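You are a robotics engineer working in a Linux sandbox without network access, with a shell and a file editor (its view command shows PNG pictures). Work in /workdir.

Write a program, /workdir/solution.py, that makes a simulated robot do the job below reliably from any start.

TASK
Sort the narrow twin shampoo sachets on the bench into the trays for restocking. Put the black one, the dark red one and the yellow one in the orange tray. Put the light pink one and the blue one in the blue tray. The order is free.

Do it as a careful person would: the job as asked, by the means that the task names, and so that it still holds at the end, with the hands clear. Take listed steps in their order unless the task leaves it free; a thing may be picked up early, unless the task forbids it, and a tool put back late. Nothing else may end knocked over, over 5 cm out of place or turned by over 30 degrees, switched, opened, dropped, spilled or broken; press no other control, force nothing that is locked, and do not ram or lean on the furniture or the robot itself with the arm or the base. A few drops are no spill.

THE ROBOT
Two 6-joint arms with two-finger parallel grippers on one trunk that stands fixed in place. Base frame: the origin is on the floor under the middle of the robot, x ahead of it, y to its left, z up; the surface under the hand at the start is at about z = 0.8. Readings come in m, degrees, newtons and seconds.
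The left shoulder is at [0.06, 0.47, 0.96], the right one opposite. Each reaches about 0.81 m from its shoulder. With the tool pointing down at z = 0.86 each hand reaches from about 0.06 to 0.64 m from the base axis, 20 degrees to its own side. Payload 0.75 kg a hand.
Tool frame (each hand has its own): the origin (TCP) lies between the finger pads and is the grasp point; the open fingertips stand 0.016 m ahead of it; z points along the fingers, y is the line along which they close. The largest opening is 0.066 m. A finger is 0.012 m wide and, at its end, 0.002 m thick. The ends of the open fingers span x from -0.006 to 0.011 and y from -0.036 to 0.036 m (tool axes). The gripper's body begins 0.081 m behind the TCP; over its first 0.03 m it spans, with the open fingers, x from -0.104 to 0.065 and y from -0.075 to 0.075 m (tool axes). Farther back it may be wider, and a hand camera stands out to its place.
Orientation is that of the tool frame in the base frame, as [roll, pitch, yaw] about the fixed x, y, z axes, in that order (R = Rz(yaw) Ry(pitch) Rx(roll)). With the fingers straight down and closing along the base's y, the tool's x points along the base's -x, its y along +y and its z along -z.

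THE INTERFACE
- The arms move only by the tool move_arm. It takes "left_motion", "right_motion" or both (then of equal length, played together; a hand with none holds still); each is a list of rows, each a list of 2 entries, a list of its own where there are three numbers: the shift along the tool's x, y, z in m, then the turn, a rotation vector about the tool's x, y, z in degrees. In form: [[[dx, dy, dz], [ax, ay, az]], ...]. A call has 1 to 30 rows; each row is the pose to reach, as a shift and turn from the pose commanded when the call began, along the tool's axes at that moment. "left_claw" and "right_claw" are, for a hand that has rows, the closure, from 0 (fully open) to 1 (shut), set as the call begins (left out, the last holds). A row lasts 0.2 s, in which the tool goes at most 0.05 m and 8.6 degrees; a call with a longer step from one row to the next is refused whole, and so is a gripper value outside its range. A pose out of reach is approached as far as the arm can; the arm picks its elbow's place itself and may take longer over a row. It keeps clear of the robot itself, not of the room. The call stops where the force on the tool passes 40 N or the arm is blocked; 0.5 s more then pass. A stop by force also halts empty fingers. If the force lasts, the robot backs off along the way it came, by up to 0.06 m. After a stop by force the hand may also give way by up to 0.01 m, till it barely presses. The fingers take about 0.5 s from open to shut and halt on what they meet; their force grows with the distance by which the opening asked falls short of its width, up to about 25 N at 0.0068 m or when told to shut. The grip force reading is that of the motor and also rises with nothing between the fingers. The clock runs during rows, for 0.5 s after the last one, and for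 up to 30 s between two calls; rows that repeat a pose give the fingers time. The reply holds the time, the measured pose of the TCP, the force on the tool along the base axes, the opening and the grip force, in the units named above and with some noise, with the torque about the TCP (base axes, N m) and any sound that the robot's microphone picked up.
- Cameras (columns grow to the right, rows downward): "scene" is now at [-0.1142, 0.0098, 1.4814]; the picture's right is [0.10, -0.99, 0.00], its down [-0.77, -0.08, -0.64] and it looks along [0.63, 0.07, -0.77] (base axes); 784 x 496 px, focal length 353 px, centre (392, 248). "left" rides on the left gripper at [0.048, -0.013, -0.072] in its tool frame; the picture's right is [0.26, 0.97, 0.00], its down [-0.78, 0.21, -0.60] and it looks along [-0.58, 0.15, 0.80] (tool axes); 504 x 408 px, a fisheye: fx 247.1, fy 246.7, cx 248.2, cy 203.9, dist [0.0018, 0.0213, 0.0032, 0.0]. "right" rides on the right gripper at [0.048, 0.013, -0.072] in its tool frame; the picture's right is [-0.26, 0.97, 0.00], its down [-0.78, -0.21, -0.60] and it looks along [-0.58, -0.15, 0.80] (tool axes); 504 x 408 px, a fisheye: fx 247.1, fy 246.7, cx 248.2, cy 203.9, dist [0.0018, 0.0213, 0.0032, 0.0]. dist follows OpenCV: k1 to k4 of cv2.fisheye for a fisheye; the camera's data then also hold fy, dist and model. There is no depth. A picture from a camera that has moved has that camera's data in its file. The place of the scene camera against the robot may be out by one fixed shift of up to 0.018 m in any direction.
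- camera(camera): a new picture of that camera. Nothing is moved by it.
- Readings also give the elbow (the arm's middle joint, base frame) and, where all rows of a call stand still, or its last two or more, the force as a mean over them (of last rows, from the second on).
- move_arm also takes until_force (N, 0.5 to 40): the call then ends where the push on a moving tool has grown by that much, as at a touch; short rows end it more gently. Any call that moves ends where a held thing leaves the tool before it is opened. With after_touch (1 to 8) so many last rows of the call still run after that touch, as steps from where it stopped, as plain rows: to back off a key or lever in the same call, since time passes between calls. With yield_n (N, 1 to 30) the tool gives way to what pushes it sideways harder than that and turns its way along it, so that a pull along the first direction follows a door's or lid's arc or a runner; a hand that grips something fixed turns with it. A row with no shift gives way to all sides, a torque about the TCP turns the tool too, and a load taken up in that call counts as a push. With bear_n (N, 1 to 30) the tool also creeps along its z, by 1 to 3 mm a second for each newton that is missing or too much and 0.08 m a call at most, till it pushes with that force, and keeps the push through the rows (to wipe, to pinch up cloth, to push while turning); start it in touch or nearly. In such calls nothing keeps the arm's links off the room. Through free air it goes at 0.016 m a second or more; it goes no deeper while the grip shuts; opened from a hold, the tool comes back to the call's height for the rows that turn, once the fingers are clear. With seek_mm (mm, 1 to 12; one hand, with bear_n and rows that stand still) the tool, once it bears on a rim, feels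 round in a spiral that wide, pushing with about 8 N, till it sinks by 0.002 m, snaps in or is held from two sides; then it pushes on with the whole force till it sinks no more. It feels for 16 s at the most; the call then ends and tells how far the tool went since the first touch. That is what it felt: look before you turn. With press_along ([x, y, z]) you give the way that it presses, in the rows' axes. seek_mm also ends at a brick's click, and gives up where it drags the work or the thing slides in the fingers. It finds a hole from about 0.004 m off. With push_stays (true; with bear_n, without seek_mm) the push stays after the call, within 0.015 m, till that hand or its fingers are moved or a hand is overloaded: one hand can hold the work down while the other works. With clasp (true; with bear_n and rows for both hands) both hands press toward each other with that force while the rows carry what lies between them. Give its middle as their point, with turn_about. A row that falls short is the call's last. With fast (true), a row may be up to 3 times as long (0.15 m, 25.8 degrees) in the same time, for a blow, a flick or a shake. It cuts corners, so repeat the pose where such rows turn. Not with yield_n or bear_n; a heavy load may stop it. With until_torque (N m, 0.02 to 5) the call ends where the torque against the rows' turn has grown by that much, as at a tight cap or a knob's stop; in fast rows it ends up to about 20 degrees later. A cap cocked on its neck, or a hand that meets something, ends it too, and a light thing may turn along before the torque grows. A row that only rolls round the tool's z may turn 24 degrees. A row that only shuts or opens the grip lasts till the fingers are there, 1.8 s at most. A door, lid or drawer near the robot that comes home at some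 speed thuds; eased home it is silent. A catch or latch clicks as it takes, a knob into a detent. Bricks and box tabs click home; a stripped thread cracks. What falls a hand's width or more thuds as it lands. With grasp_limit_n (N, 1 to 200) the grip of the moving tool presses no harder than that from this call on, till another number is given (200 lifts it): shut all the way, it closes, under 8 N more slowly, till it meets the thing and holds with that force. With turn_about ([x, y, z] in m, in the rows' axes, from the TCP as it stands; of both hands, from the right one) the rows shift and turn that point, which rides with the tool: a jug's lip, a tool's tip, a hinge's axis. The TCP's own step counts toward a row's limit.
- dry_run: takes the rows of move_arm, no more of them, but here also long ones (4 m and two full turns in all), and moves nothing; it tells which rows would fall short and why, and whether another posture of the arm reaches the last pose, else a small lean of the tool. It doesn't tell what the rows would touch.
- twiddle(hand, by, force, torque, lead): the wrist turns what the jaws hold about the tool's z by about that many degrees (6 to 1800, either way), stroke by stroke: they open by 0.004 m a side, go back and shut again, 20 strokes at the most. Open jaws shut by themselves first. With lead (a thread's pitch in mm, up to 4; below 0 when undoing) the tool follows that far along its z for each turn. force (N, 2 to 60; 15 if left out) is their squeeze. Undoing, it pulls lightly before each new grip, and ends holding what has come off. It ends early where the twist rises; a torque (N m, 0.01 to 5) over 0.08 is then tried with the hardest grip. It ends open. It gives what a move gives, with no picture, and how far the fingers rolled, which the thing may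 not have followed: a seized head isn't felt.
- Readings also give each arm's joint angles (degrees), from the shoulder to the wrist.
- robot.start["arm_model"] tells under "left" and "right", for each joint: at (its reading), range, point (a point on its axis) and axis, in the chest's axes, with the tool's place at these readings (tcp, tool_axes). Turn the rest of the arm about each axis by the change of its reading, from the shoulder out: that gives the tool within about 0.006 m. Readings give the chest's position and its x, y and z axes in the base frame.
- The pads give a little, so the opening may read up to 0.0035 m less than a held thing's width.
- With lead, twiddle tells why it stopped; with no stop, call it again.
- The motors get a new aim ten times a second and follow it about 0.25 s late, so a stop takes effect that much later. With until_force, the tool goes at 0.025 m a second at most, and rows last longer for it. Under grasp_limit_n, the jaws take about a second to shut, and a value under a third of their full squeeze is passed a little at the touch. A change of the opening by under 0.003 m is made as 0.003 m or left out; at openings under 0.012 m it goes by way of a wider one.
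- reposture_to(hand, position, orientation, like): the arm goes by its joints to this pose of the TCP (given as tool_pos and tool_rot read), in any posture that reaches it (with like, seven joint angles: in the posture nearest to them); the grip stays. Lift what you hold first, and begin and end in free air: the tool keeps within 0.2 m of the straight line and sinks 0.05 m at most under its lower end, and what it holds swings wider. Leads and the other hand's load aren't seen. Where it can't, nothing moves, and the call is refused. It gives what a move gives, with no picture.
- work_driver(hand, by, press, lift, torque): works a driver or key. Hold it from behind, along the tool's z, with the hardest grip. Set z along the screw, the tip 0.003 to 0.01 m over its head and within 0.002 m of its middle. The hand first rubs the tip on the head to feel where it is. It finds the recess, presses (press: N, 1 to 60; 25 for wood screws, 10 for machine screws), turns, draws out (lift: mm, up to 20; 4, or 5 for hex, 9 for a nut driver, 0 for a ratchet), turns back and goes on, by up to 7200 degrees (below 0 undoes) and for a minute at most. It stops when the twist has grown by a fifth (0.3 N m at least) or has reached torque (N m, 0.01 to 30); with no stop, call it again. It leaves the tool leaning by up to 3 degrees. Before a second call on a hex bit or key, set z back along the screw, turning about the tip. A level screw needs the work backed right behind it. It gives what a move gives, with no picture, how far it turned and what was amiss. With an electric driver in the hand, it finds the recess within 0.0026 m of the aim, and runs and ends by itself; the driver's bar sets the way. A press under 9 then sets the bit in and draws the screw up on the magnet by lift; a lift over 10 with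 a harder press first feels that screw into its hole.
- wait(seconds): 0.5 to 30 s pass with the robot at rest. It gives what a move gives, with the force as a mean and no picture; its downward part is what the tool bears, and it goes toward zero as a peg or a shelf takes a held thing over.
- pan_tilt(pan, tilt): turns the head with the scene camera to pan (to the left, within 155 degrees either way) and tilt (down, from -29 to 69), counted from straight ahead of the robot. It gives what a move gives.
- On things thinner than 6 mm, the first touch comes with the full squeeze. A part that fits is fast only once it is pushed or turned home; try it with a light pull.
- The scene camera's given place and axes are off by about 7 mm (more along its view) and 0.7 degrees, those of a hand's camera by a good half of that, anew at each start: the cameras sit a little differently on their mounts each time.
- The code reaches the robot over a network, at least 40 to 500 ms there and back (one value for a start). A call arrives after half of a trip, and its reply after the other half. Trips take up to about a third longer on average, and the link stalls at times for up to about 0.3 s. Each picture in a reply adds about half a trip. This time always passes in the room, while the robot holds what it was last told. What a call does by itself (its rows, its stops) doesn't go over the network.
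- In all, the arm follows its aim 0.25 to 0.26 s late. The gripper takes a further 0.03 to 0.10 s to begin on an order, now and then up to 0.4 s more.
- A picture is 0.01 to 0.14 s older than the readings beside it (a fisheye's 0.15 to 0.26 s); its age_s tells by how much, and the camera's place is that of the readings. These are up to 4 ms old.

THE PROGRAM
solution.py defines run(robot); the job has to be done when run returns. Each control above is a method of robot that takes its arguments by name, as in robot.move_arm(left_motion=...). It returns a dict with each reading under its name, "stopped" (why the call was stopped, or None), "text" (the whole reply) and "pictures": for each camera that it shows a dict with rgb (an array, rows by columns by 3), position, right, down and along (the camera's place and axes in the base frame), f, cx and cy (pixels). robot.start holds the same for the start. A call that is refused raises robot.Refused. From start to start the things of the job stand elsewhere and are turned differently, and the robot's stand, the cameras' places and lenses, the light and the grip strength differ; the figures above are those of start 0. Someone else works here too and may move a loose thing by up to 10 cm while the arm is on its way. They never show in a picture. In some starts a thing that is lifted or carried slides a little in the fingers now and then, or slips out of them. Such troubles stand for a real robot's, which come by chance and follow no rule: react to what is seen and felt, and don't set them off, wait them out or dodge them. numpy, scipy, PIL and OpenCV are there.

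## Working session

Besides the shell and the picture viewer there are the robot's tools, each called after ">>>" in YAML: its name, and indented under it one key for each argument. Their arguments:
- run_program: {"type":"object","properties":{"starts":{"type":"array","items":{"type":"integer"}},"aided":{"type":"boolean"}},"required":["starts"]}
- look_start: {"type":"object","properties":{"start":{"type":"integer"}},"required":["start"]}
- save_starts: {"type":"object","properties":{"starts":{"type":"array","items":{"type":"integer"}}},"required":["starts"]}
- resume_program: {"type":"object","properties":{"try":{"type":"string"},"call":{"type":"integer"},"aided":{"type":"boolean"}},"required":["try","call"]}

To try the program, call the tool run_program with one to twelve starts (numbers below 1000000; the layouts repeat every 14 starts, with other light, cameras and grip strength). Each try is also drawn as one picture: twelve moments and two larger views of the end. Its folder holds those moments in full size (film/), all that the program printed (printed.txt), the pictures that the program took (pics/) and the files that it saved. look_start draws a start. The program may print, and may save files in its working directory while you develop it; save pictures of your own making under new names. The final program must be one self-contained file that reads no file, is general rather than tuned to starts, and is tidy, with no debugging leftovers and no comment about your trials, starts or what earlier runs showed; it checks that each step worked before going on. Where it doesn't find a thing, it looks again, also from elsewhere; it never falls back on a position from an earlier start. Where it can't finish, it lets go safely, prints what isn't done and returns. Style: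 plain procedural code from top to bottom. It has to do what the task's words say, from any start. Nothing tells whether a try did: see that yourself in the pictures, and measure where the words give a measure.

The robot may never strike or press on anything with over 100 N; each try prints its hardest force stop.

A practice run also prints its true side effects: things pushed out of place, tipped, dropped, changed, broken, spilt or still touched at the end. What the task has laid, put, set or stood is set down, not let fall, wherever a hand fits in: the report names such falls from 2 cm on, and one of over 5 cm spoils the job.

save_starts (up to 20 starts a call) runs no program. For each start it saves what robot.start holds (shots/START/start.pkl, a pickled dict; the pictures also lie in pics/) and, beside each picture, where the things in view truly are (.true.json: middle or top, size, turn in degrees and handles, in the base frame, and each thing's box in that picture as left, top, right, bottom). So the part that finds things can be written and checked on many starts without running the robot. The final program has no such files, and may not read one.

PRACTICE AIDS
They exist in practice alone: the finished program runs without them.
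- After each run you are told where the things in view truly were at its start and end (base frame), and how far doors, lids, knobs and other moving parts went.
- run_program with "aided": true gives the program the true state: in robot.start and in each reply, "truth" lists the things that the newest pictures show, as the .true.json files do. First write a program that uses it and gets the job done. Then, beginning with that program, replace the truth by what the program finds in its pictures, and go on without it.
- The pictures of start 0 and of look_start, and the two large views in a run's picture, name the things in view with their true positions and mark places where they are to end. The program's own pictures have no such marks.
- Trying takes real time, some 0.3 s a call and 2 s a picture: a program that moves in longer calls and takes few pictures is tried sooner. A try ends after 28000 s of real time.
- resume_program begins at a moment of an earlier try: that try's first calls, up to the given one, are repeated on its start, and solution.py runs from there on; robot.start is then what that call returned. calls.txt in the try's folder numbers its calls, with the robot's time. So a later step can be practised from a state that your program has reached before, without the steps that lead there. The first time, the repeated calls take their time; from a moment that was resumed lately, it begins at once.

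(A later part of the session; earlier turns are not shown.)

```bash
cd /workdir/dev; ls; wc -l main.py; sed -n 1,330p main.py
```

```text
calib.py
cams.py
e1.py
e2.py
e3.py
e4.py
e5.py
e6.py
ed.py
flat.py
lib0.py
lib1.py
main.py
main_v1.py
main_v2.py
mont.py
p1.py
pv.py
show.py
t1.py
t10.py
t11.py
t12.py
t13.py
t2.py
t3.py
t4.py
t5.py
t6.py
t7.py
t8.py
t9.py
vis0.py
wrap.py
909 main.py
"""Sorts the twin shampoo sachets on the bench into the orange and the blue tray.

The scene camera finds the sachets and the trays roughly. A hand then aims with its own camera,
pinches a sachet across its middle, lowers it into its tray and looks whether it lies there.
Lengths are in metres, angles in degrees. A "spot" is (x, y, direction of the long side).
"""

from itertools import product

import cv2
import numpy as np
from scipy.ndimage import map_coordinates
from scipy.optimize import least_squares
from scipy.spatial.transform import Rotation

GOALS = {"yellow": "orange tray", "dark red": "orange tray", "black": "orange tray",
         "blue": "blue tray", "light pink": "blue tray"}
TRAYS = ("orange tray", "blue tray")
HANDS = ("left", "right")
LOOK_ALIKE = {"dark red": "light pink", "light pink": "dark red"}
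VIEWPOINTS = (0, 25, -25, "left", "right")  # pan angles of the head, then the hands' cameras
TRIES = 6

# The things: half lengths and half widths, and heights.
BENCH_Z = 0.80
SACHET = np.array([0.0675, 0.0235])
SACHET_Z = BENCH_Z + 0.008
TRAY_RIM = np.array([0.1025, 0.0725])
TRAY_FLOOR = np.array([0.089, 0.059])
TRAY_CORNER = 0.013
RIM_Z = BENCH_Z + 0.06
FLOOR_Z = BENCH_Z + 0.005

# The robot.
UPPER_ARM, FOREARM, WRIST_TO_TCP = 0.306, 0.300, 0.200
REACH, EASY_REACH = 0.586, 0.576
FINGERTIP = 0.016
FULL_OPENING = 0.066
RELEASE_OPENING = 0.054
GRIP_FORCE = 15
TOUCH_FORCE = 4
CARRY_Z = BENCH_Z + 0.15


# ---------------------------------------------------------------- geometry

def wrap(angle, period=360):
    return (angle + period / 2) % period - period / 2


def turn(angle):
    """The plane rotation whose first column points along the angle."""
    c, s = np.cos(np.radians(angle)), np.sin(np.radians(angle))
    return np.array([[c, -s], [s, c]])


def bearing(vector):
    return np.degrees(np.arctan2(vector[1], vector[0]))


def leaning(lean):
    """The rotation that swings fingers that point down toward the level vector lean, by its length."""
    return Rotation.from_rotvec([lean[1], -lean[0], 0], degrees=True).as_matrix()


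def tool_axes(yaw, lean=(0, 0)):
    """Tool axes with x along yaw and the fingers down, then leant."""
    upright = np.diag([0.0, 0.0, -1.0])
    upright[:2, :2] = turn(yaw) * [1, -1]
    return leaning(lean) @ upright


def yaw_and_lean(axes):
    lean = turn(bearing(axes[:, 2]))[:, 0] * np.degrees(np.arccos(np.clip(-axes[2, 2], -1, 1)))
    return bearing(leaning(lean).T @ axes[:, 0]), lean


def gap(spot, other):
    return np.linalg.norm(spot[:2] - other[:2])


def box_distance(points, spot, half, corner=0.0):
    """Signed distance of plane points from a rectangle with rounded corners."""
    over = np.abs((points - spot[:2]) @ turn(spot[2])) - (half - corner)
    return np.linalg.norm(np.maximum(over, 0), axis=-1) + np.minimum(over.max(-1), 0) - corner


def outline_points(spot, half, height):
    along = np.linspace(-1, 1, 25)
    sides = [np.column_stack([along, np.full(25, side)]) for side in (-1, 1)]
    loop = np.vstack(sides + [side[:, ::-1] for side in sides]) * half
    return np.column_stack([loop @ turn(spot[2]).T + spot[:2], np.full(len(loop), height)])


def rim_points(tray):
    return outline_points(tray, TRAY_RIM - 0.002, RIM_Z)


def hand_clearance(position, axes, opening, points):
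    """The least distance of the points from the hand, taken as tapered blocks along the tool's z."""
    jaw = opening / 2
    blocks = [  # z, least x, most x and half width in y: at the back, then at the front
        ((-0.040, -0.027, 0.031, jaw + 0.027), (0.016, -0.006, 0.010, jaw + 0.003)),
        ((-0.075, -0.029, 0.032, jaw + 0.029), (-0.040, -0.029, 0.032, jaw + 0.028)),
        ((-0.200, -0.035, 0.035, 0.076), (-0.075, -0.035, 0.035, 0.076)),
        ((-0.095, 0.030, 0.066, 0.026), (-0.068, 0.030, 0.062, 0.026)),
        ((-0.140, -0.118, -0.030, 0.023), (-0.097, -0.108, -0.030, 0.023))]
    x, y, z = ((points - position) @ axes).T
    least = np.inf
    for back, front in blocks:
        low, high, half = (np.interp(z, [back[0], front[0]], [back[i], front[i]]) for i in (1, 2, 3))
        over = np.array([np.maximum(low - x, x - high), np.abs(y) - half, np.maximum(back[0] - z, z - front[0])])
        least = min(least, (np.linalg.norm(np.maximum(over, 0), axis=0) + np.minimum(over.max(0), 0)).min())
    return least


# ---------------------------------------------------------------- the arms

def shoulder(state, hand):
    start = state["robot"].start
    return np.add(start["chest position"], start["arm_model"][hand]["point"][1])


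def true_tilt(state, hand, position):
    """The rotation from the hand as it is read to the hand as its camera has found it to hang."""
    return leaning(turn(bearing(position - shoulder(state, hand))) @ state["tilt"][hand])


def wrist_offset(state, hand, position, axes):
    """The way from the shoulder to the wrist, as the motors have it."""
    return position - WRIST_TO_TCP * true_tilt(state, hand, position).T @ axes[:, 2] - shoulder(state, hand)


def wrist_roll(state, hand, position, axes):
    """The angle of the last joint in this pose, or None where the arm doesn't get there with ease."""
    wrist = wrist_offset(state, hand, position, axes)
    span = np.linalg.norm(wrist)
    if not 0.2 < span < REACH + 0.001:
        return None
    rise = np.arcsin(wrist[2] / span) - np.arccos((FOREARM ** 2 + span ** 2 - UPPER_ARM ** 2) / (2 * FOREARM * span))
    forearm = np.append(turn(bearing(wrist))[:, 0] * np.cos(rise), np.sin(rise))
    if not -0.45 < forearm @ axes[:, 2] < 0.93:
        return None
    neutral = np.cross(np.cross(forearm, axes[:, 2]), axes[:, 2])
    roll = bearing(neutral @ axes)
    return roll if abs(roll) < 160 else None


def least_lean(state, hand, position, reach=EASY_REACH):
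    """The smallest outward lean of the fingers with which the arm reaches the position."""
    way = position - shoulder(state, hand)
    length = np.linalg.norm(way)
    spare = np.arccos(np.clip((length ** 2 + WRIST_TO_TCP ** 2 - reach ** 2) / (2 * WRIST_TO_TCP * length), -1, 1))
    lean = np.degrees(np.arccos(-way[2] / length) - spare) + state["tilt"][hand][0]
    return turn(bearing(way))[:, 0] * max(0.0, lean)


def within_reach(state, hand, position, axes, reach=REACH):
    """The position, drawn toward the shoulder as far as the arm's length demands."""
    wrist = wrist_offset(state, hand, position, axes)
    excess = np.hypot(*wrist[:2]) - np.sqrt(reach ** 2 - wrist[2] ** 2)
    return position - max(0.0, excess) * np.append(turn(bearing(wrist))[:, 0], 0)


def read_pose(state, hand):
    reading = state["reading"]
    return (np.array(reading[hand + "_tool_pos"]),
            Rotation.from_euler("xyz", reading[hand + "_tool_rot"], degrees=True).as_matrix())


def pose(state, hand):
    position, axes = read_pose(state, hand)
    return position, true_tilt(state, hand, position) @ axes


def opening(state, hand):
    return state["reading"][hand + "_opening"]


def move(state, hand, position, axes, step=0.03):
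    """Moves the hand along a line, by that step a row, turning it the way that its wrist allows."""
    begin, begin_axes = pose(state, hand)
    position = np.asarray(position, float)
    (yaw0, lean0), (yaw1, lean1) = yaw_and_lean(begin_axes), yaw_and_lean(axes)
    arm0 = bearing(wrist_offset(state, hand, begin, begin_axes))
    arm1 = bearing(wrist_offset(state, hand, position, axes))
    spin = wrap(yaw1 - arm1 - 180) - wrap(yaw0 - arm0 - 180) + wrap(arm1 - arm0)
    count = int(max(np.linalg.norm(position - begin) / step, np.hypot(spin, np.linalg.norm(lean1 - lean0)) / 7)) + 1
    way = []
    for part in np.arange(1, count + 1) / count:
        point = begin + part * (position - begin)
        point_axes = tool_axes(yaw0 + part * spin, lean0 + part * (lean1 - lean0))
        way.append((within_reach(state, hand, point, point_axes), true_tilt(state, hand, point).T @ point_axes))
    way.append(way[-1])
    origin, origin_axes = read_pose(state, hand)
    while way:
        piece, way = way[:30], way[30:]
        rows = [[((point - origin) @ origin_axes).tolist(),
                 Rotation.from_matrix(origin_axes.T @ point_axes).as_rotvec(degrees=True).tolist()]
                for point, point_axes in piece]
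        state["reading"] = state["robot"].move_arm(**{hand + "_motion": rows})
        if state["reading"]["stopped"]:
            return
        origin, origin_axes = piece[-1]


def arrive(state, hand, position, axes, step=0.03, within=0.008):
    """Moves the hand, and once more where the joints' friction has left it short. Tells whether it got there."""
    for _ in range(2):
        move(state, hand, position, axes, step)
        if np.linalg.norm(pose(state, hand)[0] - within_reach(state, hand, position, axes)) < within:
            return True
    return False


def stand(state, hand, rows, **options):
    """Keeps the hand's aim for so many rows, while the options act."""
    state["reading"] = state["robot"].move_arm(**{hand + "_motion": [[[0, 0, 0], [0, 0, 0]]] * rows}, **options)


def line_up(state, hand, point, axes):
    """Brings the hand over the point, most exactly along the line on which the fingers close."""
    for _ in range(5):
        position, now = pose(state, hand)
        along, across = (point - position[:2]) @ axes[:2, :2]
        if abs(along) < 0.006 and abs(across) < 0.002 and abs(now[:, 1] @ axes[:, 2]) < 0.02:
            return
        move(state, hand, [*point, position[2]], axes)


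def feel_down(state, hand):
    """Lets the hand sink till its fingertips bear lightly on something. Tells whether they do."""
    for _ in range(8):
        before, axes = pose(state, hand)
        stand(state, hand, 5, bear_n=TOUCH_FORCE, press_along=(-axes[2]).tolist())
        if before[2] - pose(state, hand)[0][2] < 0.0015:
            return True
    return False


def lift(state, hand, height):
    position, axes = pose(state, hand)
    if position[2] < height - 0.01:
        arrive(state, hand, np.array([*position[:2], height]), axes)


def set_opening(state, hand, width):
    for _ in range(3):
        stand(state, hand, 1, **{hand + "_claw": 1 - width / FULL_OPENING}, grasp_limit_n=GRIP_FORCE)
        if not state["reading"]["stopped"] and opening(state, hand) > width - 0.004:
            return


def pinch(state, hand):
    """Shuts the fingers, easing their tips off the surface as far as they stick on it. Tells whether they hold well."""
    ease = np.clip(state["reading"][hand + "_wrist_force"][2] / 2000, 0.003, 0.007)
    for rise in (ease, 0.003, 0.003):
        position, axes = pose(state, hand)
        move(state, hand, position + [0, 0, rise], axes)
        set_opening(state, hand, 0)
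        print("    pinch", round(rise, 4), (pose(state, hand)[0] - position).round(4), opening(state, hand), state["reading"][hand + "_finger_force"])
        if opening(state, hand) < 0.008:
            break
    return 0.0011 < opening(state, hand) < 0.02


def holds(state, hand):
    return 0.0004 < opening(state, hand) < 0.02


def park(state, hand):
    """Takes the hand up and to its own side, out of the other arm's way and the scene camera's view."""
    place = shoulder(state, hand) + [0.16, 0, 0.17]
    if np.linalg.norm(pose(state, hand)[0] - place) > 0.05:
        lift(state, hand, CARRY_Z - 0.02)
        move(state, hand, place, tool_axes(180))


# ---------------------------------------------------------------- pictures

def project(picture, points):
    x, y, z = np.moveaxis((points - picture["position"]) @ picture["axes"], -1, 0)
    if picture.get("model") == "fisheye":
        radius = np.hypot(x, y) + 1e-9
        angle = np.arctan2(radius, z)
        scale = angle * np.polyval([*picture["dist"][::-1], 1], angle ** 2) / radius
    else:
        scale = 1 / np.maximum(z, 1e-6)
    return np.stack([picture["cx"] + picture["f"] * scale * x,
                     picture["cy"] + picture.get("fy", picture["f"]) * scale * y], -1)


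def take_picture(state, camera):
    """A new picture, with each pixel's redness, yellowness and lightness counted from those of the bench's wood."""
    picture = dict(state["robot"].camera(camera=camera)["pictures"][camera])
    picture["position"] = np.array(picture["position"], float)
    picture["axes"] = np.column_stack([picture["right"], picture["down"], picture["along"]])
    red, green, blue = np.moveaxis(np.log(cv2.GaussianBlur(np.float32(picture["rgb"]), (0, 0), 0.7) + 8), -1, 0)
    tones = np.dstack([red - green, green - blue, (red + green + blue) / 3])
    sample = tones[::3, ::3].reshape(-1, 3)
    sample = sample[sample[:, 2] > 3.9]
    wood = state["wood"].get(camera, np.array([0.28, 0.44, 4.65]))
    for radius in (0.14, 0.10, 0.08, 0.06):
        alike = sample[np.abs(sample[:, :2] - wood[:2]).max(1) < radius]
        if len(alike) > 600:
            wood = np.median(alike, axis=0)
    state["wood"][camera] = wood
    picture["tones"] = np.float32(tones - wood)
    picture["open"] = np.ones(tones.shape[:2], np.uint8)
    return picture


def measure_mount(state, hand, picture):
    """Finds from the open fingertips in the picture how far the camera sits off its given place on the hand."""
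    position, axes = read_pose(state, hand)
    jaw = opening(state, hand) / 2
    _, patches = cv2.connectedComponents(np.uint8(picture["tones"][..., 2] < -0.62), connectivity=4)
    tips, seen = [], []
    for side in (-1, 1):
        tip = np.array([0.008, side * (jaw + 0.001), 0.017])
        local = np.array([tip, tip + [0.001, -side * 0.0007, 0.001], [0.002, side * (jaw + 0.004), 0]])
        expected, beyond, pad = project(picture, position + local @ axes.T)
        column, row = np.round(pad).astype(int)
        around = patches[row - 8:row + 9, column - 8:column + 9]
        if not around.any():
            return
        pixels = np.argwhere(patches == np.bincount(around[around > 0]).argmax())[:, ::-1]
        pixels = pixels[np.linalg.norm(pixels - expected, axis=1) < 50]
        if not len(pixels):
            return
```

```bash
cd /workdir/dev; sed -n 330,660p main.py
```

```text
            return
        outward = pixels @ (beyond - expected) / np.linalg.norm(beyond - expected)
        tips.append(tip)
        seen.append(pixels[outward > outward.max() - 1.5].mean(0))
    fit = least_squares(lambda shift: (project(picture, position + (tips + shift) @ axes.T) - seen).ravel(),
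                        np.zeros(3), x_scale=0.001)
    if np.abs(fit.fun).max() < 2 and np.abs(fit.x).max() < 0.014:
        state["mount"][hand].append(fit.x)


def hand_picture(state, hand):
    """A picture from the hand, with the camera's place corrected and the fingers masked."""
    picture = take_picture(state, hand)
    if opening(state, hand) > FULL_OPENING - 0.002:
        measure_mount(state, hand, picture)
    position, read_axes = read_pose(state, hand)
    axes = pose(state, hand)[1]
    mount = np.median(state["mount"][hand], axis=0) if state["mount"][hand] else 0
    picture["position"] = position + axes @ ((picture["position"] - position) @ read_axes - mount)
    picture["axes"] = axes @ read_axes.T @ picture["axes"]
    jaw = opening(state, hand) / 2
    for side in (-1, 1):
        outline = np.array([[x, side * (jaw + thick), z]
                            for z, low, high, width in zip(np.linspace(0.017, -0.05, 12), np.linspace(-0.006, -0.031, 12),
                                                           np.linspace(0.009, 0.033, 12), np.linspace(0.003, 0.031, 12))
                            for x in (low, high) for thick in (0, width)])
        pixels = np.int32(project(picture, position + outline @ axes.T))
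        pixels = np.vstack([pixels, pixels + [0, len(picture["open"])]])
        cv2.fillConvexPoly(picture["open"], cv2.convexHull(pixels), 0)
    rows, columns = np.indices(picture["open"].shape)
    picture["open"][np.hypot(columns - picture["cx"], rows - picture["cy"]) > picture["f"] * 1.05] = 0
    picture["open"] = cv2.erode(picture["open"], np.ones((7, 7), np.uint8))
    return picture


def colour_masks(tones, blur):
    """Sorts pixels by colour. Pink and dark red are told apart by their surroundings, blur pixels wide."""
    red, yellow, light = np.moveaxis(tones, -1, 0)
    reddish = (red - yellow > 0.33) & (red > -0.12) & (yellow < -0.2) & (yellow > -0.62 - 0.3 * red)
    pinkish = cv2.GaussianBlur(np.float32(reddish * (light - red + 0.3)), (0, 0), blur) > 0
    deep_blue = (red < -0.48) & (yellow < 0.52 * red - 0.31)
    blue = (red < -0.35) & (yellow < -0.28) & (light > -0.9) & ~deep_blue
    grey = (red + yellow < -0.33) & (red > -0.42) & (red < 0) & (yellow < -0.15) & ~(reddish | blue)
    black = (grey & (light < -0.3)) | ((light < -0.85) & (red < 0.05) & ~deep_blue & ~blue)
    return {"yellow": (yellow > 0.33) & (red > -0.33) & (red < 0.17) & (light > -0.7),
            "light pink": reddish & pinkish, "dark red": reddish & ~pinkish, "blue": blue, "black": black,
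            "orange tray": (red > 0.24) & (yellow > -0.08), "blue tray": deep_blue, "pale": grey & ~black,
            "back": grey,
            "wood": ((np.abs(red) < 0.17) & (np.abs(yellow) < 0.25) & (red + yellow > -0.27) & (light > -0.85)
                     & (np.abs(red - 0.6 * yellow) < 0.16))}


def top_view(picture, middle, half, step, height):
    """The picture laid on a level grid at that height: a mask for each colour, and the grid's points."""
    xs, ys = (np.arange(m - h, m + h, step) for m, h in zip(middle[:2], np.broadcast_to(half, 2)))
    points = np.dstack(np.meshgrid(xs, ys, indexing="ij"))
    pixels = np.float32(project(picture, np.dstack([points, np.full(points.shape[:2], height)])))
    seen = cv2.remap(picture["open"], pixels, None, cv2.INTER_NEAREST) > 0
    tones = cv2.remap(picture["tones"], pixels, None, cv2.INTER_LINEAR)
    view = {name: mask & seen for name, mask in colour_masks(tones, 0.015 / step).items()}
    view.update(seen=seen, light=tones[..., 2], points=points, step=step, eye=picture["position"])
    return view


def grown(view, mask, width):
    """The mask widened by the width, or narrowed where that is below zero."""
    size = 2 * max(1, round(abs(width) / view["step"])) + 1
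    disc = cv2.getStructuringElement(cv2.MORPH_ELLIPSE, (size, size))
    return (cv2.dilate if width > 0 else cv2.erode)(np.uint8(mask), disc) > 0


def distance_from(view, mask):
    return cv2.distanceTransform(np.uint8(~mask), cv2.DIST_L2, 5) * view["step"]


def border_on_wood(view, mask):
    """The points at which the mask borders on bare wood, midway through the blurred seam between the two."""
    to_mask, to_wood = distance_from(view, mask), distance_from(view, grown(view, view["wood"], -0.002))
    body = to_mask < to_wood - 0.002
    return view["points"][body & ~grown(view, body, -view["step"]) & (to_mask + to_wood < 0.022)]


def best_box(view, value, half, handicap=0.0):
    """The spot of the rectangle with the highest values inside it and the lowest round it, and its score."""
    reach = np.linalg.norm(half) + 0.012
    line = np.arange(-round(reach / view["step"]), round(reach / view["step"]) + 1) * view["step"]
    grid = np.dstack(np.meshgrid(line, line, indexing="ij"))
    best, best_score = None, -np.inf
    for angle in range(0, 180, 6):
        distance = box_distance(grid, np.array([0, 0, angle]), half)
        inside, round_it = distance < 0, (distance > 0.002) & (distance < 0.012)
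        kernel = np.float32(inside / inside.sum() - 0.7 * round_it / round_it.sum())
        scores = cv2.filter2D(np.float32(value), -1, kernel, borderType=cv2.BORDER_CONSTANT) - handicap
        cell = np.unravel_index(scores.argmax(), scores.shape)
        if scores[cell] > best_score:
            best, best_score = np.append(view["points"][cell], angle), scores[cell]
    return best, best_score


def share(mask, region):
    return (mask & region).sum() / max(1, region.sum())


def wood_grain(picture, middle):
    """A view of the bench, with the fine pattern of its bare wood."""
    view = top_view(picture, middle, 0.16, 0.0015, BENCH_Z)
    bare = np.float32(grown(view, view["wood"], -0.004))
    fine, coarse = (cv2.GaussianBlur(view["light"] * bare, (0, 0), blur) / (cv2.GaussianBlur(bare, (0, 0), blur) + 1e-3)
                    for blur in (1.2, 6))
    view["grain"] = bare * (fine - coarse)
    return view


def measure_tilt(state, hand, high_picture, low_picture):
    """Finds how the hand really hangs, from how the wood's grain spreads between two pictures on its way down."""
    position = pose(state, hand)[0]
    middle = 0.7 * position + 0.3 * low_picture["position"]
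    high, low = wood_grain(high_picture, middle), wood_grain(low_picture, middle)
    bare = low["grain"][::2, ::2] != 0
    if bare.sum() < 500 or high["eye"][2] - low["eye"][2] < 0.04:
        return
    grain, points = low["grain"][::2, ::2][bare], low["points"][::2, ::2][bare]
    rays = np.column_stack([points, np.full(len(points), BENCH_Z)]) - low["eye"]

    def grain_from_high(errors):  # the hand's lean, its height in mm, and its unread turn between the pictures
        tilted = rays @ leaning(errors[:2]).T
        hits = low["eye"] + tilted * (BENCH_Z - low["eye"][2] - errors[2] / 1000) / tilted[:, 2:]
        back = (hits - high["eye"]) @ leaning(errors[:2]) @ Rotation.from_rotvec(errors[3:], degrees=True).as_matrix()
        places = high["eye"][:2] + back[:, :2] * (BENCH_Z - high["eye"][2]) / back[:, 2:]
        return map_coordinates(high["grain"], ((places - high["points"][0, 0]) / high["step"]).T, order=1)

    def likeness(errors):
        other = grain_from_high(errors)
        return other @ grain / (np.linalg.norm(other) * np.linalg.norm(grain[other != 0]) + 1e-9)

    errors = max((np.array([*guess, 0, 0, 0], float) for guess in product(range(-8, 9), range(-8, 9), (-6, 0, 6))),
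                 key=likeness)
    stiffness = 1 / np.array([5, 5, 10, 0.5, 0.5, 0.5]) ** 2
    for _ in range(8):
        other = grain_from_high(errors)
        slopes = np.array([grain_from_high(errors + step) - grain_from_high(errors - step)
                           for step in 0.05 * np.eye(6)]) / 0.1
        weighted = slopes * (other != 0) / (4 * grain.var() + 16 * (grain - other) ** 2)
        errors += np.linalg.solve(weighted @ slopes.T + np.diag(stiffness), weighted @ (grain - other) - stiffness * errors)
    print("    tilt", errors.round(1), likeness(errors).round(2))
    if likeness(errors) > 0.7:
        state["tilt"][hand] += errors[:2] @ turn(bearing(position - shoulder(state, hand)))


# ---------------------------------------------------------------- finding the things

def tray_distance(view, points, tray):
    """Signed distance of points of a view at the rim's height from the outline that the tray has in it."""
    normals = turn(np.arange(0, 360, 5))[:, 0].T
    scale = (view["eye"][2] - RIM_Z) / (view["eye"][2] - BENCH_Z)
    rim, floor = (np.abs(normals) @ (half - TRAY_CORNER) + TRAY_CORNER for half in (TRAY_RIM, TRAY_FLOOR))
    normals = normals @ turn(tray[2]).T
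    foot = scale * floor + (1 - scale) * normals @ (view["eye"][:2] - tray[:2])
    return ((points - tray[:2]) @ normals.T - np.maximum(rim, foot)).max(-1)


def fit_tray(view, name, start):
    """Fits the tray's outline to a view at the rim's height, from a rough spot. Gives (misfit, spot), or None."""
    border = border_on_wood(view, view[name])
    near = border[np.abs(tray_distance(view, border, start)) < 0.05]
    if len(near) * view["step"] < 0.1:
        return None
    fit = np.append(start, 0.0)  # the spot, and how far blur has widened the outline
    for scale in (0.01, 0.003):
        fit = least_squares(lambda q: np.concatenate([tray_distance(view, near, q) - q[3],
                                                      0.2 * (q[:2] - start[:2]), np.full(9, q[3])]),
                            fit, loss="cauchy", f_scale=scale, x_scale=[0.001, 0.001, 1, 0.001]).x
    distance = tray_distance(view, view["points"][::2, ::2], fit) - fit[3]
    own, wood = view[name][::2, ::2], view["wood"][::2, ::2]
    inside, outside = distance < -0.006, (distance > 0.008) & (distance < 0.04)
    right, wrong = (own & inside).sum(), (wood & inside).sum() + (own & outside).sum()
    if abs(fit[3]) > 0.012 or right * (2 * view["step"]) ** 2 < 0.003 or wrong > 0.1 * right:
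        return None
    return np.minimum(np.abs(tray_distance(view, border, fit) - fit[3]), 0.008).sum(), fit[:3]


def find_tray(view, name, expected=None):
    """The spot of the tray in a view at the rim's height, or None."""
    handicap = 0 if expected is None else 0.3 * np.linalg.norm(view["points"] - expected[:2], axis=-1)
    rough, _ = best_box(view, 1.0 * view[name] - 0.5 * view["wood"], TRAY_RIM, handicap)
    starts = [rough, rough + [0, 0, 90]] + ([] if expected is None else [expected])
    fits = [fit for start in starts if (fit := fit_tray(view, name, start)) is not None]
    return min(fits, key=lambda fit: fit[0])[1] if fits else None


def fit_sachet(view, body, spot):
    """Refines a rough spot so that the sachet's outline follows the border of its body."""
    border = border_on_wood(view, grown(view, grown(view, body, 0.003), -0.003))
    border = border[np.abs(box_distance(border, spot, SACHET)) < 0.012]
    fit = least_squares(lambda q: np.concatenate([box_distance(border, q[:3], q[3:]), 2 * (q[3:] - SACHET),
                                                  0.3 * (q[:2] - spot[:2])]),
                        np.append(spot, SACHET), loss="soft_l1", f_scale=0.002, x_scale=[0.001, 0.001, 1, 0.001, 0.001])
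    return fit.x[:3]


def find_sachet(view, looks, allowed, expected=None):
    """The spot of a sachet with one of these looks in the allowed part of a view at its height, or None."""
    coloured = np.any([view[look] for look in looks], axis=0)
    too_wide = grown(view, grown(view, coloured, -0.036), 0.04)
    own = coloured & allowed & ~too_wide
    ground = view["wood"] | view["orange tray"] | view["blue tray"]
    handicap = 0 if expected is None else np.minimum(np.linalg.norm(view["points"] - expected[:2], axis=-1), 0.12)
    for _ in range(4):
        body = own | (view["pale"] & grown(view, own, 0.02))
        spot, score = best_box(view, 0.3 * own + 0.7 * body - 0.5 * view["wood"], SACHET, handicap)
        if score < 0.45:
            return None
        distance = box_distance(view["points"], spot, SACHET)
        round_it = (distance > 0.005) & (distance < 0.02) & view["seen"]
        if share(own, distance < 0) > 0.15 and share(ground, round_it) > 0.4 and share(coloured, round_it) < 0.25:
            return fit_sachet(view, body, spot)
        own &= distance > 0.02
    return None


def bench_top(view):
    """The part of a view that the bench's top takes up."""
    _, patches, sizes, _ = cv2.connectedComponentsWithStats(np.uint8(grown(view, view["wood"], -0.02)))
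    top = np.zeros(patches.shape, np.uint8)
    if len(sizes) > 1:
        largest = np.uint8(patches == 1 + sizes[1:, cv2.CC_STAT_AREA].argmax())
        cv2.fillConvexPoly(top, cv2.convexHull(cv2.findNonZero(largest)), 1)
    return grown(view, top, 0.02)


def behind_tray(view, tray, margin):
    """The part of a view at the sachets' height that the tray covers."""
    scale = (view["eye"][2] - RIM_Z) / (view["eye"][2] - SACHET_Z)
    return tray_distance(view, view["eye"][:2] + scale * (view["points"] - view["eye"][:2]), tray) < margin


def overview(state, viewpoint):
    """A picture of the bench with the arms out of the way."""
    for hand in HANDS:
        park(state, hand)
    if viewpoint in HANDS:
        arrive(state, viewpoint, shoulder(state, viewpoint) * [1, 0.35, 1] + [0.33, 0, 0.12], tool_axes(180))
        return hand_picture(state, viewpoint)
    state["reading"] = state["robot"].pan_tilt(pan=viewpoint, tilt=48)
    return take_picture(state, "scene")


def survey(state, viewpoint):
    """Looks over the bench for the trays, and for the sachets that aren't yet in their own."""
    picture = overview(state, viewpoint)
    middle, half = (0.48, 0.0), (0.42, 0.75)
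    view = top_view(picture, middle, half, 0.003, RIM_Z)
    for name in TRAYS:
        tray = find_tray(view, name, state["trays"].get(name))
        if tray is not None:
            state["trays"][name] = tray
    view = state["view"] = top_view(picture, middle, half, 0.0025, SACHET_Z)
    spans = [np.linalg.norm(view["points"] - shoulder(state, hand)[:2], axis=-1) for hand in HANDS]
    free = bench_top(view) & (np.minimum(*spans) < 0.82)
    covered = {name: behind_tray(view, tray, 0.006) for name, tray in state["trays"].items()}
    before, found = state["sachets"], {}
    waiting = [colour for colour in GOALS if colour not in state["done"]]
    searches = [(colour, [colour] + [name for name in state["done"] if name == LOOK_ALIKE.get(colour)])
                for colour in sorted(waiting, key=lambda colour: colour in state["handled"])]
    searches += [(colour, [colour, "back"]) for colour in waiting if colour in state["handled"]]
    for colour, looks in searches:
        if colour not in found:
            spot = find_sachet(view, looks, free & ~covered.get(GOALS[colour], np.False_), before.get(colour))
            if spot is not None:
                found[colour], state["looks"][colour] = spot, looks
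                free &= box_distance(view["points"], spot, SACHET) > 0
    state["sachets"] = found
    print("survey", viewpoint, {k: v.round(3).tolist() for k, v in {**state["trays"], **found}.items()}, {k: v for k, v in state["looks"].items() if len(v) > 1})


def sight_sachet(state, hand, colour, expected):
    """The sachet's spot as the hand's camera sees it now, or None."""
    state["picture"] = hand_picture(state, hand)
    view = top_view(state["picture"], expected, 0.2, 0.001, SACHET_Z)
    return find_sachet(view, state["looks"][colour], view["seen"], expected)


def sight_tray(state, hand, name, expected):
    """The tray's spot as the hand's camera sees it now, or None."""
    state["picture"] = hand_picture(state, hand)
    return find_tray(top_view(state["picture"], expected, 0.26, 0.002, RIM_Z), name, expected)


def area_in_tray(picture, tray, looks):
    """How much with one of these looks lies in the tray, counted in sachets."""
    view = top_view(picture, tray, 0.14, 0.002, FLOOR_Z + 0.01)
    inside = box_distance(view["points"], tray, TRAY_FLOOR) < 0.005
    coloured = grown(view, grown(view, np.any([view[look] for look in looks], axis=0), -0.002), 0.002)
    return (coloured & inside).sum() * view["step"] ** 2 / (4 * SACHET.prod())


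# ---------------------------------------------------------------- planning

def tip_depth(axes, width):
    """How far below the TCP the lowest corner of the fingertips lies."""
    return -FINGERTIP * axes[2, 2] + 0.007 * abs(axes[2, 0]) + (width / 2 + 0.002) * abs(axes[2, 1])


def plan_grasp(state, hand, colour, spot):
    """The easiest way for the hand to straddle the sachet, as (cost, position, axes), or None."""
    bias, far_off = state["bias"][hand], np.zeros((1, 3))
    rims = np.vstack([far_off] + [rim_points(tray + bias) for tray in state["trays"].values()])
    others = np.vstack([far_off] + [outline_points(other + bias, SACHET * size, SACHET_Z) for size in (1, 0.5)
                                    for name, other in state["sachets"].items() if name != colour])
    now = yaw_and_lean(pose(state, hand)[1])[0]
    plans = []
    for flip, pitch, slide in product((0, 180), (0, -10, 10, -20, 20, -30, 30, -40, 40), (0, -0.015, 0.015, -0.03, 0.03)):
        yaw = spot[2] + flip
        along = turn(yaw)[:, 0]
        axes = tool_axes(yaw, pitch * along)
        position = np.append(spot[:2] + slide * along, BENCH_Z + tip_depth(axes, FULL_OPENING))
        roll = wrist_roll(state, hand, position + [0, 0, 0.03], axes)
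        if roll is None:
            continue
        room = min(hand_clearance(position + [0, 0, rise], axes, FULL_OPENING, rims) for rise in (0, 0.03))
        span = np.linalg.norm(wrist_offset(state, hand, position, axes))
        if room > 0:
            crowding = max(0, 0.008 - hand_clearance(position, axes, FULL_OPENING, others))
            cost = (abs(pitch) + 1000 * abs(slide) + 0.02 * abs(roll) + 0.04 * abs(wrap(yaw - now))
                    + 2000 * max(0, 0.015 - room) + 4000 * crowding + 500 * max(0, span - 0.57))
            plans.append((cost, position, axes))
    return min(plans, key=lambda plan: plan[0], default=None)


def plan_release(state, hand, tray, pile):
    """Where the hand best lets go in the tray, over a pile of so many sachets, as (cost, position, axes), or None."""
```

```bash
cd /workdir/dev; sed -n 660,1000p main.py; cat wrap.py; cat ed.py; cat e6.py
```

```text
    """Where the hand best lets go in the tray, over a pile of so many sachets, as (cost, position, axes), or None."""
    rim = rim_points(tray)
    now = yaw_and_lean(pose(state, hand)[1])[0]
    floor = FLOOR_Z + 0.010 + 0.007 * pile
    best = None
    for along, across, skew in product((0, -0.008, 0.008, -0.016, 0.016), (0, -0.008, 0.008, -0.016, 0.016), (0, -10, 10)):
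        point = tray[:2] + turn(tray[2]) @ [along, across]
        slack = (TRAY_FLOOR - np.abs([along, across]) - np.abs(turn(skew)) @ SACHET).min()
        lean = least_lean(state, hand, np.append(point, floor + 0.03), REACH)
        if np.linalg.norm(lean) > 38:
            continue
        for flip, rise in product((0, 180), (0, 0.006, 0.012, 0.02)):
            yaw = tray[2] + skew + flip
            axes = tool_axes(yaw, lean)
            position = np.append(point, floor + rise + tip_depth(axes, RELEASE_OPENING))
            cost = (600 * (position[2] - floor - FINGERTIP) + 100 * np.hypot(along, across) + 0.1 * abs(skew)
                    + 0.1 * np.linalg.norm(lean) + 0.02 * abs(wrap(yaw - now)) + 1500 * max(0, 0.01 - slack))
            if best is not None and cost > best[0]:
                continue
            if wrist_roll(state, hand, within_reach(state, hand, position, axes), axes) is None:
                continue
            room = min(hand_clearance(position + [0, 0, up], axes, RELEASE_OPENING, rim) for up in (0, 0.025))
            cost += 1500 * max(0, 0.01 - room)
            if room > -0.003 and (best is None or cost < best[0]):
                best = (cost, position, axes)
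    return best


def plan_handover(state, giver, taker):
    """A free spot on the bench at which one hand can lay a sachet down for the other, or None."""
    view = state["view"]
    free = distance_from(view, ~grown(view, view["wood"], 0.003))
    options = []
    for x, y in product(np.arange(0.3, 0.45, 0.03), np.arange(-0.15, 0.16, 0.03)):
        room = free.flat[np.linalg.norm(view["points"] - [x, y], axis=-1).argmin()]
        spans = [np.hypot(*([x, y] - shoulder(state, hand)[:2])) for hand in (giver, taker)]
        if room > 0.08 and spans[0] < 0.62 and spans[1] < 0.56:
            options.append((min(room, 0.11) - 0.3 * max(spans[0] - 0.05, spans[1]), x, y))
    if not options:
        return None
    _, x, y = max(options)
    return np.array([x, y, bearing([x, y] - shoulder(state, giver)[:2])])


def plan_job(state, colour):
    """The best way to move the sachet on, as (cost, hand, spot for a handover or None), or None."""
    tray = state["trays"].get(GOALS[colour])
    if tray is None:
        return None
    grasps = {hand: plan_grasp(state, hand, colour, state["sachets"][colour] + state["bias"][hand]) for hand in HANDS}
    releases = {hand: plan_release(state, hand, tray + state["bias"][hand], 0) for hand in HANDS}
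    options = []
    for giver, taker in product(HANDS, HANDS):
        if grasps[giver] is None or releases[taker] is None:
            continue
        cost = grasps[giver][0] + releases[taker][0]
        if giver == taker:
            options.append((cost, giver, None))
        elif (spot := plan_handover(state, giver, taker)) is not None:
            options.append((cost + 50, giver, spot))
    return min(options, key=lambda option: option[0], default=None)


# ---------------------------------------------------------------- the steps of the job

def aim_at_sachet(state, hand, colour, spot, distance):
    """Hovers that far from the sachet and looks, till it is seen where it was expected. Gives its spot, or None."""
    for _ in range(4):
        plan = plan_grasp(state, hand, colour, spot)
        if plan is None:
            return None
        _, position, axes = plan
        now, now_axes = pose(state, hand)
        aside = np.cross(now - position, axes[:, 2])
        if np.linalg.norm(aside) > 0.05 or now_axes[:, 0] @ axes[:, 0] < 0.9:
            lift(state, hand, CARRY_Z - 0.03)
            arrive(state, hand, position - 0.12 * axes[:, 2] + 0.015 * axes[:, 0], axes)
        if np.linalg.norm(pose(state, hand)[0] - (position - distance * axes[:, 2] + 0.015 * axes[:, 0])) > 0.008:
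            arrive(state, hand, position - distance * axes[:, 2] + 0.015 * axes[:, 0], axes)
        expected, spot = spot, sight_sachet(state, hand, colour, spot)
        if spot is None or (gap(spot, expected) < 0.02 and abs(wrap(spot[2] - expected[2], 180)) < 10):
            return spot
    return None


def pick(state, hand, colour):
    """Pinches the sachet and lifts it. Gives the spot where it lay, or None where the hand hasn't got it."""
    rough = state["sachets"][colour]
    spot = aim_at_sachet(state, hand, colour, rough + state["bias"][hand], 0.12)
    if spot is None:
        return None
    high_picture = state["picture"]
    spot = aim_at_sachet(state, hand, colour, spot, 0.04)
    if spot is None:
        return None
    measure_tilt(state, hand, high_picture, state["picture"])

    for _ in range(3):
        spot = aim_at_sachet(state, hand, colour, spot, 0.03)
        if spot is None:
            return None
        if gap(spot, rough) < 0.055 and colour not in state["handled"]:
            state["bias"][hand][:2] = spot[:2] - rough[:2]
        plan = plan_grasp(state, hand, colour, spot)
        if plan is None:
            return None
        _, position, axes = plan
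        line_up(state, hand, position[:2], axes)
        move(state, hand, position + [0, 0, 0.01], axes, 0.01)
        touched = feel_down(state, hand)
        seen = sight_sachet(state, hand, colour, spot)
        if seen is not None:
            along, across = (seen[:2] - pose(state, hand)[0][:2]) @ turn(seen[2])
            print(f"  {colour}: at the touch z {pose(state, hand)[0][2]:.4f}, off {along:.4f} {across:.4f}, tilt {state['tilt'][hand].round(1)}")
            spot = seen
            if touched and abs(along) < 0.04 and abs(across) < 0.008:
                state["handled"].add(colour)
                if pinch(state, hand):
                    lift(state, hand, CARRY_Z)
                    return spot if holds(state, hand) else None
                set_opening(state, hand, FULL_OPENING)
        lift(state, hand, position[2] + 0.045)
    return None


def lay_on_bench(state, hand, spot):
    """Sets the held sachet down at a free spot and lets go."""
    position = np.append(spot[:2], BENCH_Z + 0.03)
    options = [tool_axes(spot[2] + flip, least_lean(state, hand, position + [0, 0, 0.03])) for flip in (0, 180)]
    axes = min(options, key=lambda option: abs(wrist_roll(state, hand, position, option) or 180))
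    position[2] = BENCH_Z + 0.005 + tip_depth(axes, FULL_OPENING)
    lift(state, hand, CARRY_Z)
    arrive(state, hand, np.append(position[:2], CARRY_Z), axes)
    arrive(state, hand, position + [0, 0, 0.03], axes)
    arrive(state, hand, position, axes, 0.008, 0.004)
    set_opening(state, hand, FULL_OPENING)


def hover_by_tray(state, hand, position, axes):
    """Takes the hand to where its camera sees the tray well, short of the place where it lets go."""
    look = position - 0.13 * axes[:, 2] + 0.05 * axes[:, 0]
    look[2] = max(look[2], CARRY_Z)
    lift(state, hand, RIM_Z + 0.05)
    arrive(state, hand, within_reach(state, hand, look, axes, EASY_REACH), axes)


def place(state, hand, name, tray, pile):
    """Carries the held sachet into the tray and lets go there. Tells whether it did."""
    for _ in range(5):
        plan = plan_release(state, hand, tray, pile)
        if plan is None or not holds(state, hand):
            return False
        hover_by_tray(state, hand, *plan[1:])
        expected, tray = tray, sight_tray(state, hand, name, tray)
        print("  tray", None if tray is None else tray.round(4))
        if tray is None or not holds(state, hand):
            return False
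        plan = plan_release(state, hand, tray, pile)
        if plan is None or gap(tray, expected) > 0.03 or abs(wrap(tray[2] - expected[2], 180)) > 10:
            continue

        _, position, axes = plan
        above = np.append(position[:2], RIM_Z + 0.06)
        above_axes = tool_axes(yaw_and_lean(axes)[0], least_lean(state, hand, above))
        arrive(state, hand, above, above_axes)
        close = sight_tray(state, hand, name, tray)
        print("  close", None if close is None else close.round(4))
        if close is not None and gap(close, tray) > 0.015:
            tray = close
            continue
        if close is not None:
            _, position, axes = plan_release(state, hand, close, pile) or plan
        line_up(state, hand, position[:2], above_axes)
        if holds(state, hand):
            move(state, hand, position + [0, 0, 0.03], axes, 0.01)
        if holds(state, hand):
            arrive(state, hand, position, axes, 0.008, 0.004)
        miss = pose(state, hand)[0] - position
        print("  release", plan[0].round(1), position.round(4), miss.round(4), yaw_and_lean(axes))
        down = holds(state, hand) and np.linalg.norm(miss) < 0.015
        if down:
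            set_opening(state, hand, RELEASE_OPENING)
            stand(state, hand, 3)
        arrive(state, hand, above, above_axes)
        if down:
            return True
    return False


def lies_in_tray(state, hand, colour, let_go):
    """Looks with the empty hand whether the sachet lies in its tray. One that was let go there may show its back."""
    tray = state["trays"][GOALS[colour]] + state["bias"][hand]
    plan = plan_release(state, hand, tray, 0)
    if plan is None:
        return False
    hover_by_tray(state, hand, *plan[1:])
    set_opening(state, hand, FULL_OPENING)
    tray = sight_tray(state, hand, GOALS[colour], tray)
    if tray is None:
        return False
    print("  in tray", {look: round(area_in_tray(state["picture"], tray, [look]), 2) for look in [*GOALS, "back"]})
    return area_in_tray(state["picture"], tray, [colour] + ["back"] * let_go) > 0.25


def next_job(state, tries):
    """Looks, if need be from several places, for a sachet that can be moved on: (colour, hand, handover), or None."""
    for viewpoint in VIEWPOINTS:
        survey(state, viewpoint)
        jobs = [(job[0] + 20 * tries[colour], colour, *job[1:]) for colour in state["sachets"]
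                if tries[colour] < TRIES and (job := plan_job(state, colour)) is not None]
        if jobs:
            return min(jobs, key=lambda job: job[0])[1:]
    return None


def sort_sachets(state):
    tries = dict.fromkeys(GOALS, 0)
    while len(state["done"]) < len(GOALS) and (job := next_job(state, tries)) is not None:
        colour, hand, handover = job
        goal, bias = GOALS[colour], state["bias"][hand]
        tries[colour] += 1
        print(job, state["reading"]["time_s"])
        origin = pick(state, hand, colour)
        if colour in state["handled"]:
            del state["sachets"][colour]
        if origin is not None and handover is not None:
            lay_on_bench(state, hand, handover + bias)
        elif origin is not None:
            pile = sum(GOALS[name] == goal for name in state["done"])
            let_go = place(state, hand, goal, state["trays"][goal] + bias, pile)
            if holds(state, hand):
                lay_on_bench(state, hand, origin)
            elif lies_in_tray(state, hand, colour, let_go):
                state["done"].append(colour)
        if opening(state, hand) < FULL_OPENING - 0.002:
            set_opening(state, hand, FULL_OPENING)


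def run(robot):
    state = {"robot": robot, "reading": robot.start, "wood": {}, "mount": {hand: [] for hand in HANDS},
             "tilt": {hand: np.zeros(2) for hand in HANDS}, "bias": {hand: np.zeros(3) for hand in HANDS},
             "trays": {}, "sachets": {}, "looks": {}, "handled": set(), "done": []}
    for hand in HANDS:
        hand_picture(state, hand)
    sort_sachets(state)
    for hand in HANDS:
        park(state, hand)
    for colour, goal in GOALS.items():
        if colour not in state["done"]:
            print(f"Not done: the {colour} sachet isn't seen in the {goal}.")


LIMIT = 800
_run = run
def run(robot):
    import pickle, time, traceback
    log = []
    class Proxy:
        start = robot.start
        Refused = robot.Refused
        def __getattr__(self, name):
            def call(**kw):
                if log and log[-1][2].get("time_s", 0) > LIMIT: raise KeyboardInterrupt
                r = getattr(robot, name)(**kw)
                log.append((name, kw, r))
                if r.get("stopped") and "as much as was asked" not in r["stopped"]: print("   STOP", len(log), r["stopped"])
                for k in r:
                    if "sound" in k or "hear" in k: print("   SOUND", len(log), k, r[k])
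                return r
            return call
    T = time.time()
    try:
        _run(Proxy())
    except (Exception, KeyboardInterrupt):
        print(traceback.format_exc())
    print("real", round(time.time() - T), "cpu", round(time.process_time()))
    pickle.dump((robot.start, log), open("log.pkl", "wb"))
import re
class Ed:
    def __init__(s,f='main.py'): s.f=f; s.s=open(f).read()
    def rep(s,a,b):
        assert s.s.count(a)==1,(s.s.count(a),a)
        s.s=s.s.replace(a,b)
    def _m(s,name):
        m=re.search(r'^def %s\(.*?(?=^\n\n|\Z)'%name,s.s,re.S|re.M); assert m,name
        return m
    def func(s,name,new):
        m=s._m(name); s.s=s.s[:m.start()]+new.strip('\n')+'\n'+s.s[m.end():]
    def before(s,name,new):
        m=s._m(name); s.s=s.s[:m.start()]+new.strip('\n')+'\n\n\n'+s.s[m.start():]
    def drop(s,name):
        m=s._m(name); s.s=s.s[:m.start()]+s.s[m.end()+2:]
    def save(s): open(s.f,'w').write(s.s)


GAP = [0.006]
def pinch(state, hand):
    ease = np.clip(state["reading"][hand + "_wrist_force"][2] / 2000, 0.003, 0.007)
    for rise in (ease, 0.003, 0.003):
        position, axes = pose(state, hand)
        move(state, hand, position + [0, 0, rise], axes)
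        stand(state, hand, 1, **{hand + "_claw": 1 - GAP[0] / FULL_OPENING}, grasp_limit_n=GRIP_FORCE)
        print("    pinch", GAP[0], opening(state, hand), state["reading"][hand + "_finger_force"])
        if opening(state, hand) < GAP[0] + 0.004:
            break
    return True

def holds(state, hand):
    return True

def sach(r): return [t for t in r.get('truth',[]) if t['name'].startswith('sham')]
def shape(t):
    if 'corners' not in t: return 'fresh'
    c=np.array(t['corners']); s=np.sort(np.linalg.norm(c-np.roll(c,1,0),axis=1))*1000
    return f"{s[0]:.0f}/{s[1]:.0f}x{s[2]:.0f}/{s[3]:.0f} top {1000*(t['top_z']-0.8):.0f} z {1000*(t['centre'][2]-0.8):.0f}"
def true_spot(t):
    if 'corners' not in t: return np.array([*t['centre'][:2], t['yaw'] + 90])
    c = np.array(t['corners'])[:, :2]; c = c - c.mean(0)
    return np.array([*t['centre'][:2], bearing(np.linalg.svd(c)[2][0])])

def run(robot):
    state = {"robot": robot, "reading": robot.start, "wood": {}, "mount": {hand: [] for hand in HANDS},
             "tilt": {hand: np.zeros(2) for hand in HANDS}, "bias": {hand: np.zeros(3) for hand in HANDS},
             "trays": {}, "sachets": {}, "looks": {}, "handled": set(), "done": []}
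    for hand in HANDS:
        hand_picture(state, hand)
    survey(state, 0)
    order = ["blue", "dark red", "light pink", "black", "yellow"]
    truth = lambda colour: sach(state["reading"])[order.index(colour)]
    for colour in order:
        survey(state, 0)
        state["handled"].add(colour)
        state["looks"][colour] = [colour, "back"]
        for g in GAPS:
            GAP[0] = g
            if len(sach(state["reading"])) < 5: print("hidden"); break
            spot = state["sachets"][colour] = true_spot(truth(colour))
            if g == GAPS[0]:
                plans = {h: plan_grasp(state, h, colour, spot) for h in HANDS}
                hand = min(HANDS, key=lambda h: plans[h][0] if plans[h] else 1e9); home = spot
            origin = pick(state, hand, colour)
            if origin is None:
                print("RES", colour, g, "no pick"); continue
            out = f"RES {colour} {g} lifted F {state['reading'][hand + '_finger_force']} op {opening(state, hand)} {shape(truth(colour))}"
            position, axes = pose(state, hand)
            yaw, lean = yaw_and_lean(axes)
            side = np.sign(shoulder(state, hand)[1])
            move(state, hand, [0.45, 0.2 * side, 0.97], tool_axes(180, [20, -10 * side]))
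            out += f" | away F {state['reading'][hand + '_finger_force']} {shape(truth(colour))}"
            hand_picture(state, hand)
            lay_on_bench(state, hand, home)
            lift(state, hand, CARRY_Z - 0.03)
            print(out + f" | after {shape(truth(colour))} off {1000 * gap(true_spot(truth(colour)), home):.0f}")
GAPS = (0.010, 0.007, 0.005, 0.003)
```

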